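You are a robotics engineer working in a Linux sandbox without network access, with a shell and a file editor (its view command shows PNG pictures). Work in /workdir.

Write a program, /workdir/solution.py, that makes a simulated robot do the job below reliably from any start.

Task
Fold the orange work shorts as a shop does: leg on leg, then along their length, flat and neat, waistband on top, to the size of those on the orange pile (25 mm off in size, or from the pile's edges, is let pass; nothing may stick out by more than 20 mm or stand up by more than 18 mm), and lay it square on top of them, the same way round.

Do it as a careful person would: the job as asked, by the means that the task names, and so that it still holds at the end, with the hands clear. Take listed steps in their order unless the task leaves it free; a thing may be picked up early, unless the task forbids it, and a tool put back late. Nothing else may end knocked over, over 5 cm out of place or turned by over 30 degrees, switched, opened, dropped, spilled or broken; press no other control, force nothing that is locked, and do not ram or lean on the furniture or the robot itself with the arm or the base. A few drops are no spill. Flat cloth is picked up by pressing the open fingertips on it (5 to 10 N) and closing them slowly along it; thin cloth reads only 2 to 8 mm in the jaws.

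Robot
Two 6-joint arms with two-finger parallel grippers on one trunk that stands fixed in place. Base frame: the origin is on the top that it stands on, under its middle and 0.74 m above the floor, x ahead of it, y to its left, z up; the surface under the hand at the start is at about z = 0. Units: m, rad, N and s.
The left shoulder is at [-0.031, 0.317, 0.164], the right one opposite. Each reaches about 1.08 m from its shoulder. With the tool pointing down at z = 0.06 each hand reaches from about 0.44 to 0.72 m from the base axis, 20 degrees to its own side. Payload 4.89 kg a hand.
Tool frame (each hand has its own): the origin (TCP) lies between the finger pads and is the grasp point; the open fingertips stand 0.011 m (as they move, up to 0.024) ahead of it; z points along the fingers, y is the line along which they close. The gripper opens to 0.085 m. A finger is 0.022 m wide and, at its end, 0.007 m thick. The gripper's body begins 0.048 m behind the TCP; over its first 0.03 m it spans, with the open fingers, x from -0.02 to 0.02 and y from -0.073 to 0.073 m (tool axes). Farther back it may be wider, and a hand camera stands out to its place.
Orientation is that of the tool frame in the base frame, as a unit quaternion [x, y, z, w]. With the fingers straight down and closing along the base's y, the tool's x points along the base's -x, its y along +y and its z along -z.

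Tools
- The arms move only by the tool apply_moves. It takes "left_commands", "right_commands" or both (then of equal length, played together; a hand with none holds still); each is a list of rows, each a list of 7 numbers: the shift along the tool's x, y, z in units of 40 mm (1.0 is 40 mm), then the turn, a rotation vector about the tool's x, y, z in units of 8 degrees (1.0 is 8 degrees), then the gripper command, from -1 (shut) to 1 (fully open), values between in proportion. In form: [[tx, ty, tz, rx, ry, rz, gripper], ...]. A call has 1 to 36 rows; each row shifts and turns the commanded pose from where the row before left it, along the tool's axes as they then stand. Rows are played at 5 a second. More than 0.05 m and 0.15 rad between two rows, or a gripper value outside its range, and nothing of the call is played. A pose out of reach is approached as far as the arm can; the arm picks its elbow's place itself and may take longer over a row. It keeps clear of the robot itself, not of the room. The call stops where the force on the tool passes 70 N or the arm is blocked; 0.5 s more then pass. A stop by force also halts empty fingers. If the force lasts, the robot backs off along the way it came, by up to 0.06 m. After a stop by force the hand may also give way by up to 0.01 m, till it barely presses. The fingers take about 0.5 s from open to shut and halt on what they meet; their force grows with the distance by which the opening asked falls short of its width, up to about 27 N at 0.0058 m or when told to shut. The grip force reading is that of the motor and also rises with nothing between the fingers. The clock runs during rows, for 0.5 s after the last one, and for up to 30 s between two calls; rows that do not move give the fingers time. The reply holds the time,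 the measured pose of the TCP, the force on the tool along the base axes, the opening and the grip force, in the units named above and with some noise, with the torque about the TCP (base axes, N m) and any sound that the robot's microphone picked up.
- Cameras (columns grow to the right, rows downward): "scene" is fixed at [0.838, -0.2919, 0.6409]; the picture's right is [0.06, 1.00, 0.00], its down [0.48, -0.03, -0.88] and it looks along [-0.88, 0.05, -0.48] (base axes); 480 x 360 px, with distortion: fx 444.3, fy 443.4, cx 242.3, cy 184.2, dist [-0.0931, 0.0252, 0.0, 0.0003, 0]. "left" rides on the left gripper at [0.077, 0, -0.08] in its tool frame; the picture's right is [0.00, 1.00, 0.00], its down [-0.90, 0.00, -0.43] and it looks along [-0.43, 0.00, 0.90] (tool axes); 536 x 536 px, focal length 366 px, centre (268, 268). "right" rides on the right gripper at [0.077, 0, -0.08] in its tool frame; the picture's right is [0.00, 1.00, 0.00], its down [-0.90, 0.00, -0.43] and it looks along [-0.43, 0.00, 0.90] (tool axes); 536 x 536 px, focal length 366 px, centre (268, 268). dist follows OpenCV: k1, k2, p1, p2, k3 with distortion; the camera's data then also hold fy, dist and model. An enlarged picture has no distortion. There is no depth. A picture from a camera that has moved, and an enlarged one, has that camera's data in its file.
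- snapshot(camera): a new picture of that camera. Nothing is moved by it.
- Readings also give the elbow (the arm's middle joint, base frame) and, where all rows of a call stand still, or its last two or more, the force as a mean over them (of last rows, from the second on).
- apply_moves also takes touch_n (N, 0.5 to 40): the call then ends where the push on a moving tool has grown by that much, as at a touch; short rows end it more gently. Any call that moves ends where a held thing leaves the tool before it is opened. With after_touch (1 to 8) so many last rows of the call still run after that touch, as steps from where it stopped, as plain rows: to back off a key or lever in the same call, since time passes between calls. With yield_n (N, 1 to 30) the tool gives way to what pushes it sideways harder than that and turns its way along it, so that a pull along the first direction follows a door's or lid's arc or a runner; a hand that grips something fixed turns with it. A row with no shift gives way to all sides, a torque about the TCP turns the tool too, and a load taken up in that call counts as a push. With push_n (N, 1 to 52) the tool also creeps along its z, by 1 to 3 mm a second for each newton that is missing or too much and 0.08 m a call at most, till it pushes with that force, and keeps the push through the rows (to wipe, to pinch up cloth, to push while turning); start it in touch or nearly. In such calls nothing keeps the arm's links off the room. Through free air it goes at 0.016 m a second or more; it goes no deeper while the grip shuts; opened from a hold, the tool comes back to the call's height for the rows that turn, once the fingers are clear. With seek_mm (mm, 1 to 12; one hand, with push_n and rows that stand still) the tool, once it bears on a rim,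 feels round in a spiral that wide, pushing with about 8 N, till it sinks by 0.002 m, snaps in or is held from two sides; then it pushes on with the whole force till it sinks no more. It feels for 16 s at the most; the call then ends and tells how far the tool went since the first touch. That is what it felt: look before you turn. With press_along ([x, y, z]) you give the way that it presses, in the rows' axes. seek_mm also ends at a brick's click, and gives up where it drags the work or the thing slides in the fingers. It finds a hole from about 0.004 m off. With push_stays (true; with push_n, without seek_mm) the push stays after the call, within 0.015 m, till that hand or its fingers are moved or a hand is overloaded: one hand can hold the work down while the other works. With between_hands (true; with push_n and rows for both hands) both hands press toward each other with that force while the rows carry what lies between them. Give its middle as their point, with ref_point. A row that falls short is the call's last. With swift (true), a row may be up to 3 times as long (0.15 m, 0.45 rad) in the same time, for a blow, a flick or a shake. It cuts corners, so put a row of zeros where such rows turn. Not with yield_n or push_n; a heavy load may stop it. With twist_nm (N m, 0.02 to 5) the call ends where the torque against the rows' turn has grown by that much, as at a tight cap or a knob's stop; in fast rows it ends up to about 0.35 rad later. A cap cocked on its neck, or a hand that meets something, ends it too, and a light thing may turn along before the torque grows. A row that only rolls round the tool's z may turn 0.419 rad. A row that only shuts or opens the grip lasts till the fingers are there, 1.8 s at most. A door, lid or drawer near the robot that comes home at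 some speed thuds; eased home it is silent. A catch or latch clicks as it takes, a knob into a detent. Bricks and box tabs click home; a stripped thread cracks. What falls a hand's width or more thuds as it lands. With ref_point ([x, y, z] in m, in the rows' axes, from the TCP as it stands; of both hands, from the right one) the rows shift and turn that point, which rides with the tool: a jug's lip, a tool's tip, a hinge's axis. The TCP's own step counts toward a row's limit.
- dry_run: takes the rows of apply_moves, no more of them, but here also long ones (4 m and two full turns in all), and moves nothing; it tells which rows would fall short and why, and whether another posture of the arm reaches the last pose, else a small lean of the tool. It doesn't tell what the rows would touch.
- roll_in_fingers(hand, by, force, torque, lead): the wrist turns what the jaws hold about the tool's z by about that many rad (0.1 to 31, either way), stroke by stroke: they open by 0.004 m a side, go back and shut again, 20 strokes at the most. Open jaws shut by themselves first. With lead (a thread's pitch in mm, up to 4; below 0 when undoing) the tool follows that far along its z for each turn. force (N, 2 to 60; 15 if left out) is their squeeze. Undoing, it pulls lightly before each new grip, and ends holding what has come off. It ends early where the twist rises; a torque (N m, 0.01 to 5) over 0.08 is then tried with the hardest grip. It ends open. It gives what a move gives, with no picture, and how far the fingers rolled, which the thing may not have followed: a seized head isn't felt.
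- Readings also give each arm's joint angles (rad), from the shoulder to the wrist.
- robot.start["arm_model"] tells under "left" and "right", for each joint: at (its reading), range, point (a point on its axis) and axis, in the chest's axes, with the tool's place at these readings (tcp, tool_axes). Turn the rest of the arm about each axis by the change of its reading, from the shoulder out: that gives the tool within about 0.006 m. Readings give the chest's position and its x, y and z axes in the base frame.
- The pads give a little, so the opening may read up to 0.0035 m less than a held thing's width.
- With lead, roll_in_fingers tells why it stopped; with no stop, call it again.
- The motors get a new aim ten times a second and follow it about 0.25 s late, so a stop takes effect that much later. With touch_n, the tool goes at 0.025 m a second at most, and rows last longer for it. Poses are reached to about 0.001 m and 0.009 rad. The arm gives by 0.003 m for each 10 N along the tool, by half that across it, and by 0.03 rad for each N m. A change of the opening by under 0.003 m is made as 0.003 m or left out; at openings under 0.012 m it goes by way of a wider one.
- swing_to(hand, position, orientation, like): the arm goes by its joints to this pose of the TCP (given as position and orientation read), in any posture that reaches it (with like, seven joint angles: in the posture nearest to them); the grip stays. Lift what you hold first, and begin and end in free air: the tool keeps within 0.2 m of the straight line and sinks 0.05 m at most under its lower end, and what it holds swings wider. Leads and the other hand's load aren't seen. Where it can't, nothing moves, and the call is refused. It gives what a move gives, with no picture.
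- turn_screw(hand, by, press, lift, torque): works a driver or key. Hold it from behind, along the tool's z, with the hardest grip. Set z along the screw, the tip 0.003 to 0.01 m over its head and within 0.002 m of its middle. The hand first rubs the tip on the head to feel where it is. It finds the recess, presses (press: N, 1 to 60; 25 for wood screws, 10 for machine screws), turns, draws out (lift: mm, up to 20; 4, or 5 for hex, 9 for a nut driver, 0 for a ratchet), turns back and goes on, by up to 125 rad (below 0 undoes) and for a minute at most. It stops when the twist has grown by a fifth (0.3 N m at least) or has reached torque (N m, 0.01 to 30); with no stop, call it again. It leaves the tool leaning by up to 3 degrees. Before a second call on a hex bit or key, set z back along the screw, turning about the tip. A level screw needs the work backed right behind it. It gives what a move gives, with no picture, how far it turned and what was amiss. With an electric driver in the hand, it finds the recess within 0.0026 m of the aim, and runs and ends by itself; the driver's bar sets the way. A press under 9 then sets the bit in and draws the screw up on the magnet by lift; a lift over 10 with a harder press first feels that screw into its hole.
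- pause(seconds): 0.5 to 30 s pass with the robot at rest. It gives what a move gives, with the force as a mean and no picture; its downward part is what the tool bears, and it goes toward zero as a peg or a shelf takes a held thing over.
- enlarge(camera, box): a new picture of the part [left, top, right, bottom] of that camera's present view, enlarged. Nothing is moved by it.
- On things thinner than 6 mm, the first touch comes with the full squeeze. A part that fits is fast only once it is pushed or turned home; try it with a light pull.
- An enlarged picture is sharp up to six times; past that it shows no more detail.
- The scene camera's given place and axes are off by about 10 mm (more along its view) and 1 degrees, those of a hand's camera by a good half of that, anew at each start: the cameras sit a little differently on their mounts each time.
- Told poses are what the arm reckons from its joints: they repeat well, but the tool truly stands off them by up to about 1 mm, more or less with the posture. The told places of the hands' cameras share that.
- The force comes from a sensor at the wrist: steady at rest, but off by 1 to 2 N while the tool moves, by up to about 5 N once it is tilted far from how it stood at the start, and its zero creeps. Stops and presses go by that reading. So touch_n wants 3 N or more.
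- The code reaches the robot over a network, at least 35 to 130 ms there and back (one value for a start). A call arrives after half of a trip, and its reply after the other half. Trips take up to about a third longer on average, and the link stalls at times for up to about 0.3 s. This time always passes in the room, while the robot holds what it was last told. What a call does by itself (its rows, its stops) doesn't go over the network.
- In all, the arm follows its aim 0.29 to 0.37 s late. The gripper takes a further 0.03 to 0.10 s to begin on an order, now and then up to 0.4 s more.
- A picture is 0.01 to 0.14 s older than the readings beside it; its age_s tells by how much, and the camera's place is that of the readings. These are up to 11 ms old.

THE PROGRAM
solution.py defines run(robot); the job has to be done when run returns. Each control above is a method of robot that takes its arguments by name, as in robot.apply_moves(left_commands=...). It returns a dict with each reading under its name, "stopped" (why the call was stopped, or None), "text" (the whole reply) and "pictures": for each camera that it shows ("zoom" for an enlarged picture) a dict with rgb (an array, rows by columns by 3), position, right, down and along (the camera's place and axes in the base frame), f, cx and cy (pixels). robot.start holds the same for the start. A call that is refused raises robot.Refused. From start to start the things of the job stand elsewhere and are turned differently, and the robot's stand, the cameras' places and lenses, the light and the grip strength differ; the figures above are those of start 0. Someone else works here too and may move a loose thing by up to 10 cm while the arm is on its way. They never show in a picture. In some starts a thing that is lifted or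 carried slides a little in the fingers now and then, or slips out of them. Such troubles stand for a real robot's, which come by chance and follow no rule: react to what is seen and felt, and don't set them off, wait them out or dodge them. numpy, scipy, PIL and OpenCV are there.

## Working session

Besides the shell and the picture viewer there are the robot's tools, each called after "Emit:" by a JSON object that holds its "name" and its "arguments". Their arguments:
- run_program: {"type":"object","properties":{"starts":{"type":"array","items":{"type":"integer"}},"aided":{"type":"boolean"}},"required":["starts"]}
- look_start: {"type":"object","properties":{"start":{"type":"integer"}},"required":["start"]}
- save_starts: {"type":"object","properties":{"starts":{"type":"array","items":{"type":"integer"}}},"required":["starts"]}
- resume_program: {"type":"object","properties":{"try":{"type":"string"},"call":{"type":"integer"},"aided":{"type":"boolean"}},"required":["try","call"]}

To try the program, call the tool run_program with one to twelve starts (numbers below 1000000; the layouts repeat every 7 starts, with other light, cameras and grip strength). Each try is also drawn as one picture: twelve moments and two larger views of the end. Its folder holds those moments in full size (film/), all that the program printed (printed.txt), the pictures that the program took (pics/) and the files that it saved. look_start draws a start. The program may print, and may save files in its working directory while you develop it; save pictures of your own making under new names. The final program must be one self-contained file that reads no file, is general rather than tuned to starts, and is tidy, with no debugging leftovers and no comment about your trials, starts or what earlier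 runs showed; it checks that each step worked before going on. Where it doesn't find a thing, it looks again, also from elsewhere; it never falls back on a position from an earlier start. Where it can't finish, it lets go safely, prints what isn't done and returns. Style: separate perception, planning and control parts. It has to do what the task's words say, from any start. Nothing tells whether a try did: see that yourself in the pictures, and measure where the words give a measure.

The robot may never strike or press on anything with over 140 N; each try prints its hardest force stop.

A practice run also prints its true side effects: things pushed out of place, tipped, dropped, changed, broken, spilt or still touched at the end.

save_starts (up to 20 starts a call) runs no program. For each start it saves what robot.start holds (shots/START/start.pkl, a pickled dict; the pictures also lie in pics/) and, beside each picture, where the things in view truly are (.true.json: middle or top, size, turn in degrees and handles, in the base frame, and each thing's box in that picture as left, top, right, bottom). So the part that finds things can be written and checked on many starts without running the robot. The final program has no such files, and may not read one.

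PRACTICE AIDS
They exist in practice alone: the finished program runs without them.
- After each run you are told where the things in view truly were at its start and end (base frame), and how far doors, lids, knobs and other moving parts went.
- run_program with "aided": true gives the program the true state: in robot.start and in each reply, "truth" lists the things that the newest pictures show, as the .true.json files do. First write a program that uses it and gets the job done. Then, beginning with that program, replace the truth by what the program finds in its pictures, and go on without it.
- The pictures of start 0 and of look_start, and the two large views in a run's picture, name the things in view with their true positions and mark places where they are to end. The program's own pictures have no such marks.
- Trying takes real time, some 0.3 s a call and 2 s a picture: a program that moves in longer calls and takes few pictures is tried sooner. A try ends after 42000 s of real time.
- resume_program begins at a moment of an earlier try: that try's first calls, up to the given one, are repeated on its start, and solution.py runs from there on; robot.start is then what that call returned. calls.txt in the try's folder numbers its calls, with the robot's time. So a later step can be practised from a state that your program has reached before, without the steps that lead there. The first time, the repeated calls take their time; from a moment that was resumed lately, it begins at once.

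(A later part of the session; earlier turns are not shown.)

View /workdir/pics/a.png

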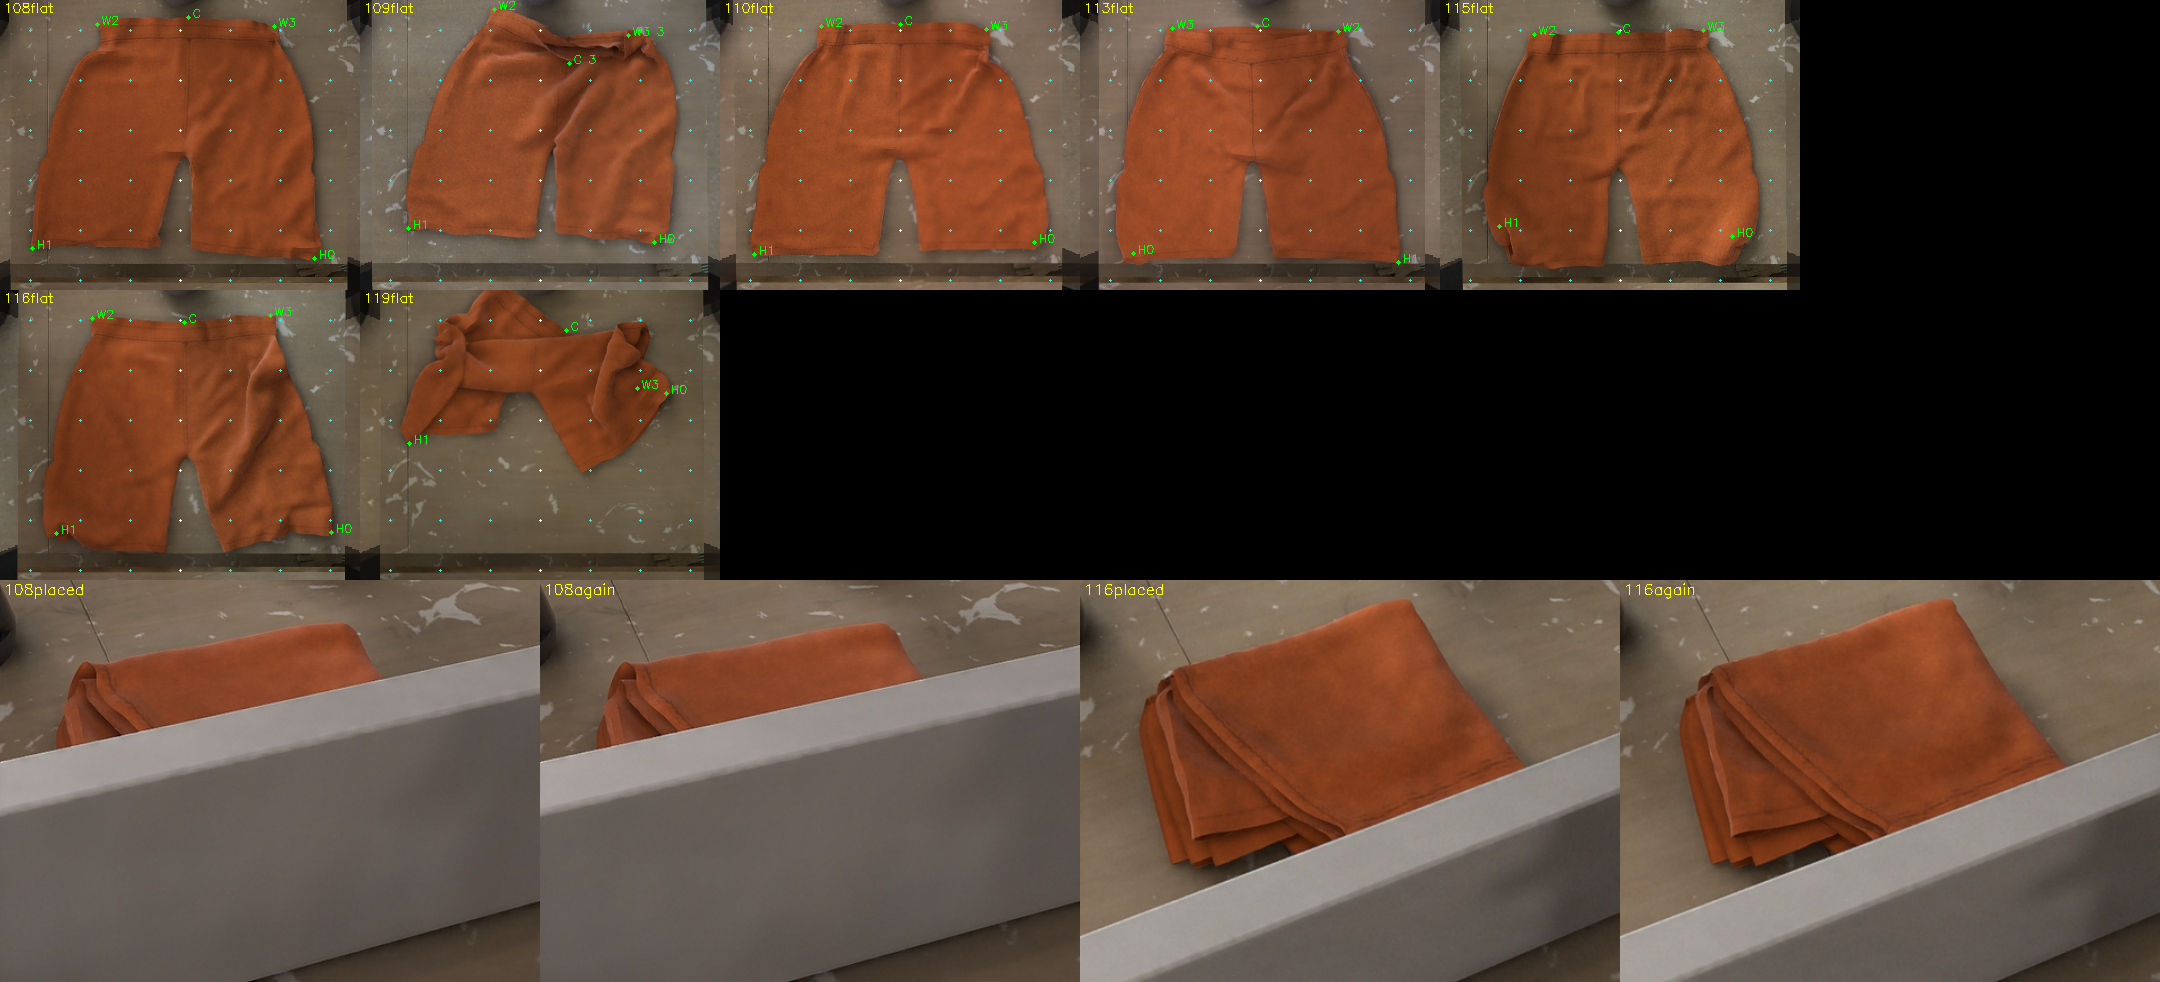

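```bash
cd /workdir && ls dev dev/m dev/old dev/old/m18 && wc -l dev/m/* && cat dev/m/a_head.py dev/m/b_see.py
```

```text
dev:
build.sh
bw.py
cal.py
dbg.py
e1.py
e10.py
e2.py
e3.py
e4.py
e5.py
e6.py
e7.py
e8.py
e9.py
ev.sh
fake.py
fake2.py
head.py
job.py
kin.py
lib.py
m
main.py
move.py
near.py
old
ov.py
ovg.py
p1.py
p2.py
pilev.py
raw.py
reg.py
scene.py
see.py
shape.py
sheet.py
show.py
stagea.py
sub.py
t10.py
t11.py
t8.py
t9.py
tail.py
tips.py
tp2.py
v17.py
v18.py
v19.py
viz.py
ww.py

dev/m:
a_head.py
b_see.py
c_plan.py
d_move.py
e_job.py

dev/old:
job.py
m18
move.py

dev/old/m18:
a_head.py
b_see.py
c_plan.py
d_move.py
e_job.py
  112 dev/m/a_head.py
  268 dev/m/b_see.py
  307 dev/m/c_plan.py
  214 dev/m/d_move.py
  225 dev/m/e_job.py
 1126 total
"""Folds a pair of shorts as a shop does and lays them on the pile.

The shorts are untangled by their hem corners, laid flat by the waistband, folded leg on leg and then across.
Only the right arm reaches the pile, so it is slid between the arms for the laying and then back to its place.

Lengths are in metres and angles in degrees, in the base frame.
"""
import copy
from collections import namedtuple

import cv2
import numpy as np
from scipy import ndimage
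from scipy.optimize import least_squares
from scipy.spatial.transform import Rotation

HANDS = ('left', 'right')
SIDE = {'left': 1, 'right': -1}
OTHER = {'left': 'right', 'right': 'left'}
OPEN = 0.085


class Mishap(Exception):
    """A step did not work, but the job can be taken up again."""


class Stuck(Exception):
    """The job cannot go on."""


# ---------------------------------------------------------------------------------------------------------------------
# Geometry
# ---------------------------------------------------------------------------------------------------------------------

def unit(vector):
    vector = np.asarray(vector, float)
    return vector / max(np.linalg.norm(vector), 1e-9)


def bearing(vector):
    return float(np.degrees(np.arctan2(vector[1], vector[0])))


def heading(degrees):
    return np.array([np.cos(np.radians(degrees)), np.sin(np.radians(degrees))])


def left_of(vector):
    return np.array([-vector[1], vector[0]])


def wrap(degrees, period=360):
    return (degrees + period / 2) % period - period / 2


def resample(path, marks, moments):
    return np.stack([np.interp(moments, marks, column) for column in np.transpose(path)], 1)


def outline(*parts):
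    """Points a centimetre apart on the line through these corners."""
    corners = np.concatenate(parts)
    run = np.r_[0, np.cumsum(np.linalg.norm(np.diff(corners, axis=0), axis=1))]
    return resample(corners, run, np.arange(0, run[-1], 0.01))


def tip_length(gap):
    """How far the fingertips stand ahead of the TCP at this opening."""
    return 0.024 - 0.0571 * (1 - np.sqrt(1 - (gap / 2 / 0.0571 - 0.109) ** 2))


class Frame:
    """Where a pair of shorts lies: u runs across from the centre seam, v from the waist edge toward the hems."""

    def __init__(self, origin, angle):
        self.origin, self.angle = np.array(origin, float), float(angle)
        self.v = heading(angle)
        self.u = left_of(self.v)

    def at(self, uv):
        return self.origin + np.asarray(uv, float) @ np.array([self.u, self.v])

    def own(self, xy):
        return (np.asarray(xy, float) - self.origin) @ np.array([self.u, self.v]).T


# The garment in its own (u, v): the side seam when it lies flat, and the outline when it is folded.
SEAM = np.array([(0.181, 0), (0.183, 0.036), (0.211, 0.086), (0.242, 0.15), (0.263, 0.22), (0.271, 0.28),
                 (0.286, 0.32), (0.29, 0.48)])
CROTCH = 0.286
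WAIST_SHAPE = outline(SEAM[3::-1] * (-1, 1), SEAM[:4])
BODY_SHAPE = outline(SEAM[6::-1] * (-1, 1), SEAM[:7])
FOLDED_SHAPE = outline([(0, 0.266), (0, 0), (0.19, 0), (0.19, 0.04), (0.205, 0.066), (0.284, 0.066), (0.3, 0.076),
                        (0.3, 0.226), (0.266, 0.266), (0, 0.266)])
FOLDED_SIZE = np.array([0.307, 0.268])
PILE_MIDDLE = np.array([0.154, 0.131])
PILE_HEIGHT = 0.032


def half_width(v):
    return np.interp(v, SEAM[:, 1], SEAM[:, 0])


def middle(folded):
    return folded.at(FOLDED_SIZE / 2)


def folded_about(xy, angle):
    """The frame of folded shorts that have their middle at `xy`."""
    return Frame(xy - middle(Frame((0, 0), angle)), angle)


# ---------------------------------------------------------------------------------------------------------------------
# Perception
# ---------------------------------------------------------------------------------------------------------------------

CAMERA_PLACE = np.array([0.077, 0, -0.08])
CAMERA_AXES = np.array([[0, 1, 0], [-0.903, 0, -0.43], [-0.43, 0, 0.903]]).T


def orange(rgb):
    """Pixels of orange cloth: clearly redder than the bench, whatever the light's cast."""
    red, green, blue = np.log(cv2.GaussianBlur(rgb, (0, 0), 0.7).astype(np.float32) + 3).transpose(2, 0, 1)
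    redness = red - green - 0.3 * (green - blue)
    plain = (redness < 0.3) & (red > np.log(50))
    return (redness > (np.median(redness[plain]) if plain.any() else 0.08) + 0.21) & (red > np.log(30))


class View:
    """One picture of a hand camera, with its place in the base frame."""

    def __init__(self, picture, hand, gap):
        self.rgb, self.hand, self.gap = picture['rgb'], hand, gap
        self.focal, self.centre = float(picture['f']), np.array([picture['cx'], picture['cy']], float)
        self.origin = np.array(picture['position'], float)
        self.axes = np.array([picture['right'], picture['down'], picture['along']], float).T

    def corrected(self, error):
        """The same picture with the camera shifted and turned on its mount."""
        view = copy.copy(self)
        view.origin = self.origin + self.axes @ error[:3]
        view.axes = self.axes @ Rotation.from_rotvec(error[3:]).as_matrix()
        return view

    def pixels(self, points):
        local = (np.asarray(points, float) - self.origin) @ self.axes
        return self.centre + self.focal * local[..., :2] / np.maximum(local[..., 2:], 1e-3)

    def on_bench(self, pixels):
        flat = (np.asarray(pixels, float) - self.centre) / self.focal
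        rays = np.concatenate([flat, np.ones_like(flat[..., :1])], -1) @ self.axes.T
        return self.origin - rays * self.origin[2] / rays[..., 2:]

    def clear(self):
        """Pixels that the hand's own fingers leave free."""
        mask = np.ones(self.rgb.shape[:2], np.uint8)
        inner, tip = self.gap / 2 - 0.004, tip_length(self.gap) + 0.004
        sections = ((tip, inner, inner + 0.017), (tip - 0.035, inner, inner + 0.026), (-0.045, inner, 0.08))
        for sign in (-1, 1):
            for ends in zip(sections, sections[1:]):
                box = np.array([(x, sign * y, z) for z, *ys in ends for y in ys for x in (-0.016, 0.016)])
                local = (box - CAMERA_PLACE) @ CAMERA_AXES
                corners = self.centre + self.focal * local[:, :2] / local[:, 2:]
                cv2.fillConvexPoly(mask, cv2.convexHull(corners.astype(np.int32)), 0)
        return mask


class Grid:
    """A level map of a part of the bench; rows run along x and columns along y."""

    def __init__(self, x0, x1, y0, y1, step):
        self.corner, self.step = np.array([x0, y0]), step
        self.x, self.y = np.meshgrid(np.arange(x0, x1, step), np.arange(y0, y1, step), indexing='ij')

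    def sample(self, view, image, z=0.0):
        uv = (view.pixels(np.stack([self.x, self.y, np.full_like(self.x, z)], -1)) - 0.5).astype(np.float32)
        return cv2.remap(image, uv[..., 0], uv[..., 1], cv2.INTER_LINEAR)

    def xy(self, cells):
        return self.corner + self.step * np.asarray(cells, float)[..., ::-1]

    def cells(self, xy):
        return ((np.asarray(xy, float)[..., :2] - self.corner) / self.step)[..., ::-1]


BETWEEN_ARMS = Grid(-0.1, 0.6, -0.5, 0.56, 0.002)
RIGHT_WING = Grid(-0.2, 0.57, -1.04, 0.1, 0.002)


def grain_matches(views):
    """Spots of the bench's grain that two views share: pairs of (the view's index, their pixels in it)."""
    grid = Grid(0.12, 0.55, -0.9, 0.55, 0.0015)
    half, reach = 14, 18
    maps, valid = [], []
    for view in views:
        flat = grid.sample(view, cv2.cvtColor(view.rgb, cv2.COLOR_RGB2GRAY).astype(np.float32))
        maps.append(cv2.GaussianBlur(flat, (0, 0), 1.0) - cv2.GaussianBlur(flat, (0, 0), 8))
        bare = view.clear() & ~cv2.dilate(orange(view.rgb).astype(np.uint8), np.ones((15, 15), np.uint8))
        inside = cv2.erode(grid.sample(view, bare * 255) // 255, np.ones((2 * half + 5,) * 2, np.uint8))
        border = half + reach + 1
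        valid.append(np.pad(inside[border:-border, border:-border], border))

    def window(image, spot, radius):
        return image[spot[1] - radius:spot[1] + radius + 1, spot[0] - radius:spot[0] + radius + 1]

    def summit(before, top, after):
        return 0.5 * (before - after) / (before - 2 * top + after)

    matches = []
    for i, j in zip(*np.tril_indices(len(views), -1)):
        spots = cv2.goodFeaturesToTrack(maps[i], 40, 0.05, 20, mask=valid[i] & valid[j], blockSize=9)
        here, there = [], []
        for spot in [] if spots is None else spots.reshape(-1, 2).astype(int):
            score = cv2.matchTemplate(window(maps[j], spot, half + reach), window(maps[i], spot, half),
                                      cv2.TM_CCOEFF_NORMED)
            _, best, _, (u, v) = cv2.minMaxLoc(score)
            if best > 0.8 and min(u, v) > 0 and max(u, v) < 2 * reach:
                here.append(spot)
                there.append(spot - reach + (u + summit(*score[v, u - 1:u + 2]), v + summit(*score[v - 1:v + 2, u])))
        if here:
            matches.append([(k, views[k].pixels(np.c_[grid.xy(cells), np.zeros(len(cells))]))
                            for k, cells in ((i, here), (j, there))])
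    return matches


def mount_errors(views):
    """How each hand camera sits off its told place, such that all views agree about the bench's grain."""
    matches = grain_matches(views)
    likely = np.tile([0.004] * 3 + [0.008] * 3, 2)

    def errors(x):
        return dict(zip(HANDS, (x * likely).reshape(2, 6)))

    def misfit(x):
        true = [view.corrected(errors(x)[view.hand]) for view in views]
        gaps = [(true[i].on_bench(a) - true[j].on_bench(b))[:, :2].ravel() / 0.001 for (i, a), (j, b) in matches]
        return np.concatenate(gaps + [x])

    return errors(least_squares(misfit, np.zeros(12), loss='soft_l1').x)


class Patch:
    """One piece of orange cloth, seen from above."""

    def __init__(self, mask, grid):
        self.grid = grid
        self.points = np.stack([grid.x[mask], grid.y[mask]], 1)
        self.area = len(self.points) * grid.step ** 2
        self.contour = max(cv2.findContours(mask.astype(np.uint8), cv2.RETR_EXTERNAL, cv2.CHAIN_APPROX_NONE)[0],
                           key=len)
        self.rim = grid.xy(self.contour[:, 0])
        self.field = grid.step * (ndimage.distance_transform_edt(~mask) - ndimage.distance_transform_edt(mask))

    def outside(self, xy):
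        """How far these points lie outside the cloth (below 0 inside it)."""
        places = np.moveaxis(self.grid.cells(xy)[..., ::-1], -1, 0)
        return ndimage.map_coordinates(self.field, places, order=1, mode='nearest')

    def span(self, frame, u=None, v=None):
        """From where to where the cloth reaches on the line with this u, or with this v."""
        own = frame.own(self.points)
        line = own[np.abs(own[:, 0] - u) < 0.004, 1] if v is None else own[np.abs(own[:, 1] - v) < 0.004, 0]
        return np.array([line.min(), line.max()]) if len(line) else np.zeros(2)

    def bounds(self, frame):
        """The least and the greatest (u, v) of the cloth."""
        own = frame.own(self.rim)
        return own.min(0), own.max(0)

    def fit(self, shape, angles):
        """The frame that lays `shape` best on the rim, and the share of the shape that it then meets."""
        guesses = []
        for angle in angles:
            frame = Frame((0, 0), angle)
            least, most = self.bounds(frame)
            ends = sorted((least[0] - shape[:, 0].min(), most[0] - shape[:, 0].max()))
            origins = np.array([frame.at((u, least[1] + v)) for u in np.arange(ends[0] - 0.03, ends[1] + 0.03, 0.01)
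                                for v in (0.003, 0.015)])
            costs = np.minimum(np.abs(self.outside(origins[:, None] + frame.at(shape))), 0.02).mean(1)
            guesses.append((costs.min(), *origins[costs.argmin()], angle))

        def misfit(x):
            return self.outside(Frame(x[:2] - 1, x[2] * 300 - 360).at(shape))

        fits = [least_squares(misfit, (x + 1, y + 1, (angle + 360) / 300), loss='cauchy', f_scale=0.004,
                              diff_step=5e-4, max_nfev=25) for _, x, y, angle in sorted(guesses)[:4]]
        best = min(fits, key=lambda fit: fit.cost)
        return Frame(best.x[:2] - 1, best.x[2] * 300 - 360), float(np.mean(np.abs(best.fun) < 0.008))

    def crotch(self, frame):
        """The v of the notch between the legs, or None."""
        hull = np.sort(cv2.convexHull(self.contour, returnPoints=False), axis=0)
        notches = cv2.convexityDefects(self.contour, hull)
        for _, _, deepest, depth in [] if notches is None else notches[:, 0]:
            u, v = frame.own(self.rim[deepest])
            if depth / 256 * self.grid.step > 0.1 and abs(u) < 0.07 and 0.2 < v < 0.36:
                return v
        return None


def patches(views, z, grid=BETWEEN_ARMS):
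    """The pieces of cloth at height `z`, largest first: what looks orange in every view that shows it."""
    seen, bare = np.zeros((2, *grid.x.shape), bool)
    for view in views:
        layers = grid.sample(view, np.dstack([view.clear(), orange(view.rgb)]).astype(np.uint8) * 255, z)
        shown = layers[..., 0] == 255
        seen |= shown
        bare |= shown & (layers[..., 1] < 128)
    cloth = cv2.morphologyEx((seen & ~bare).astype(np.uint8), cv2.MORPH_OPEN, np.ones((3, 3), np.uint8))
    _, labels, stats, _ = cv2.connectedComponentsWithStats(cloth)
    areas = stats[1:, cv2.CC_STAT_AREA] * grid.step ** 2
    return [Patch(labels == 1 + i, grid) for i in np.argsort(-areas) if areas[i] > 0.004]


def far_tip(patch, direction):
    """The outermost point along `direction`, and the way from it into the cloth."""
    reach = patch.points @ direction
    tip = patch.points[reach > reach.max() - 0.003].mean(0)
    near = patch.points[np.linalg.norm(patch.points - tip, axis=1) < 0.06]
    return tip, unit(near.mean(0) - tip)


def free_waist(patch, slack):
    """The frame of the shorts if the waistband lies open, at its full width and between the arms, else None."""
    frame, match = patch.fit(WAIST_SHAPE, [*range(-45, 46, 5), *range(135, 226, 5)])
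    in_reach = 0.085 < frame.origin[0] < 0.54 and abs(frame.origin[1]) < 0.1
    if not in_reach or np.ptp(patch.span(frame, v=0.009)) < 2 * half_width(0) - 0.008 - slack:
        return None
    crotch = patch.crotch(frame)
    if crotch is None:
        return frame if match > 0.7 else None
    return frame if match > 0.5 and crotch > CROTCH - 0.03 else None


def lying_flat(patch):
    """The frame of shorts that lie with the waistband toward the robot, and by how much they miss their outline."""
    frame, _ = patch.fit(BODY_SHAPE, range(-30, 31, 5))
    crotch = patch.crotch(frame)
    if crotch is None or np.linalg.norm(frame.origin - (0.1, 0)) > 0.05 or abs(frame.angle) > 10:
        return frame, np.inf
    lacks = [half_width(v) - patch.span(frame, v=v) * (-1, 1) for v in (0.025, 0.15, 0.22, 0.28, 0.34)]
    return frame, max(np.max(lacks), CROTCH - crotch)


def along_centre_fold(patch, rough):
    """The frame of shorts that lie leg on leg: u = 0 on the centre fold and v = 0 on the waist edge."""
    vs = np.linspace(0.03, 0.23, 8)
    slope, offset = np.polyfit(vs, [patch.span(rough, v=v)[0] for v in vs], 1)
    frame = Frame(rough.at((offset, 0)), bearing(rough.v + slope * rough.u))
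    waist = np.mean([patch.span(frame, u=u)[0] for u in (0.03, 0.07, 0.11, 0.14)])
    return Frame(frame.at((0, waist)), frame.angle)


def legs_aligned(patch, frame):
    """Whether the outline is that of one half of the shorts."""
    excess = [patch.span(frame, v=v)[1] - half_width(v) for v in (0.15, 0.22, 0.28, 0.34)]
    least, most = patch.bounds(frame)
    return min(excess) > -0.025 and max(excess) < 0.035 and least[0] > -0.025 and abs(most[1] - SEAM[-1, 1]) < 0.04


def folded_to_size(patch, frame):
    """Whether the outline is that of the shorts on the pile."""
    least, most = patch.bounds(frame)
    excess = most - least - FOLDED_SIZE
    return excess.min() > -0.014 and excess.max() < 0.028 and least.min() > -0.018


def overhang(patch, pile):
    """How far the cloth reaches over the pile's edges."""
    least, most = patch.bounds(pile)
    return max(*-least, *(most - FOLDED_SIZE))


def best_pile(views):
    """The frame of the piece that looks most like the pile, and how well it matches."""
    pieces = [patch for patch in patches(views, PILE_HEIGHT - 0.006, RIGHT_WING) if patch.area > 0.04]
    fits = [patch.fit(FOLDED_SHAPE, range(140, 221, 5)) for patch in pieces]
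    return max(fits, key=lambda fit: fit[1], default=(None, 0.0))
```

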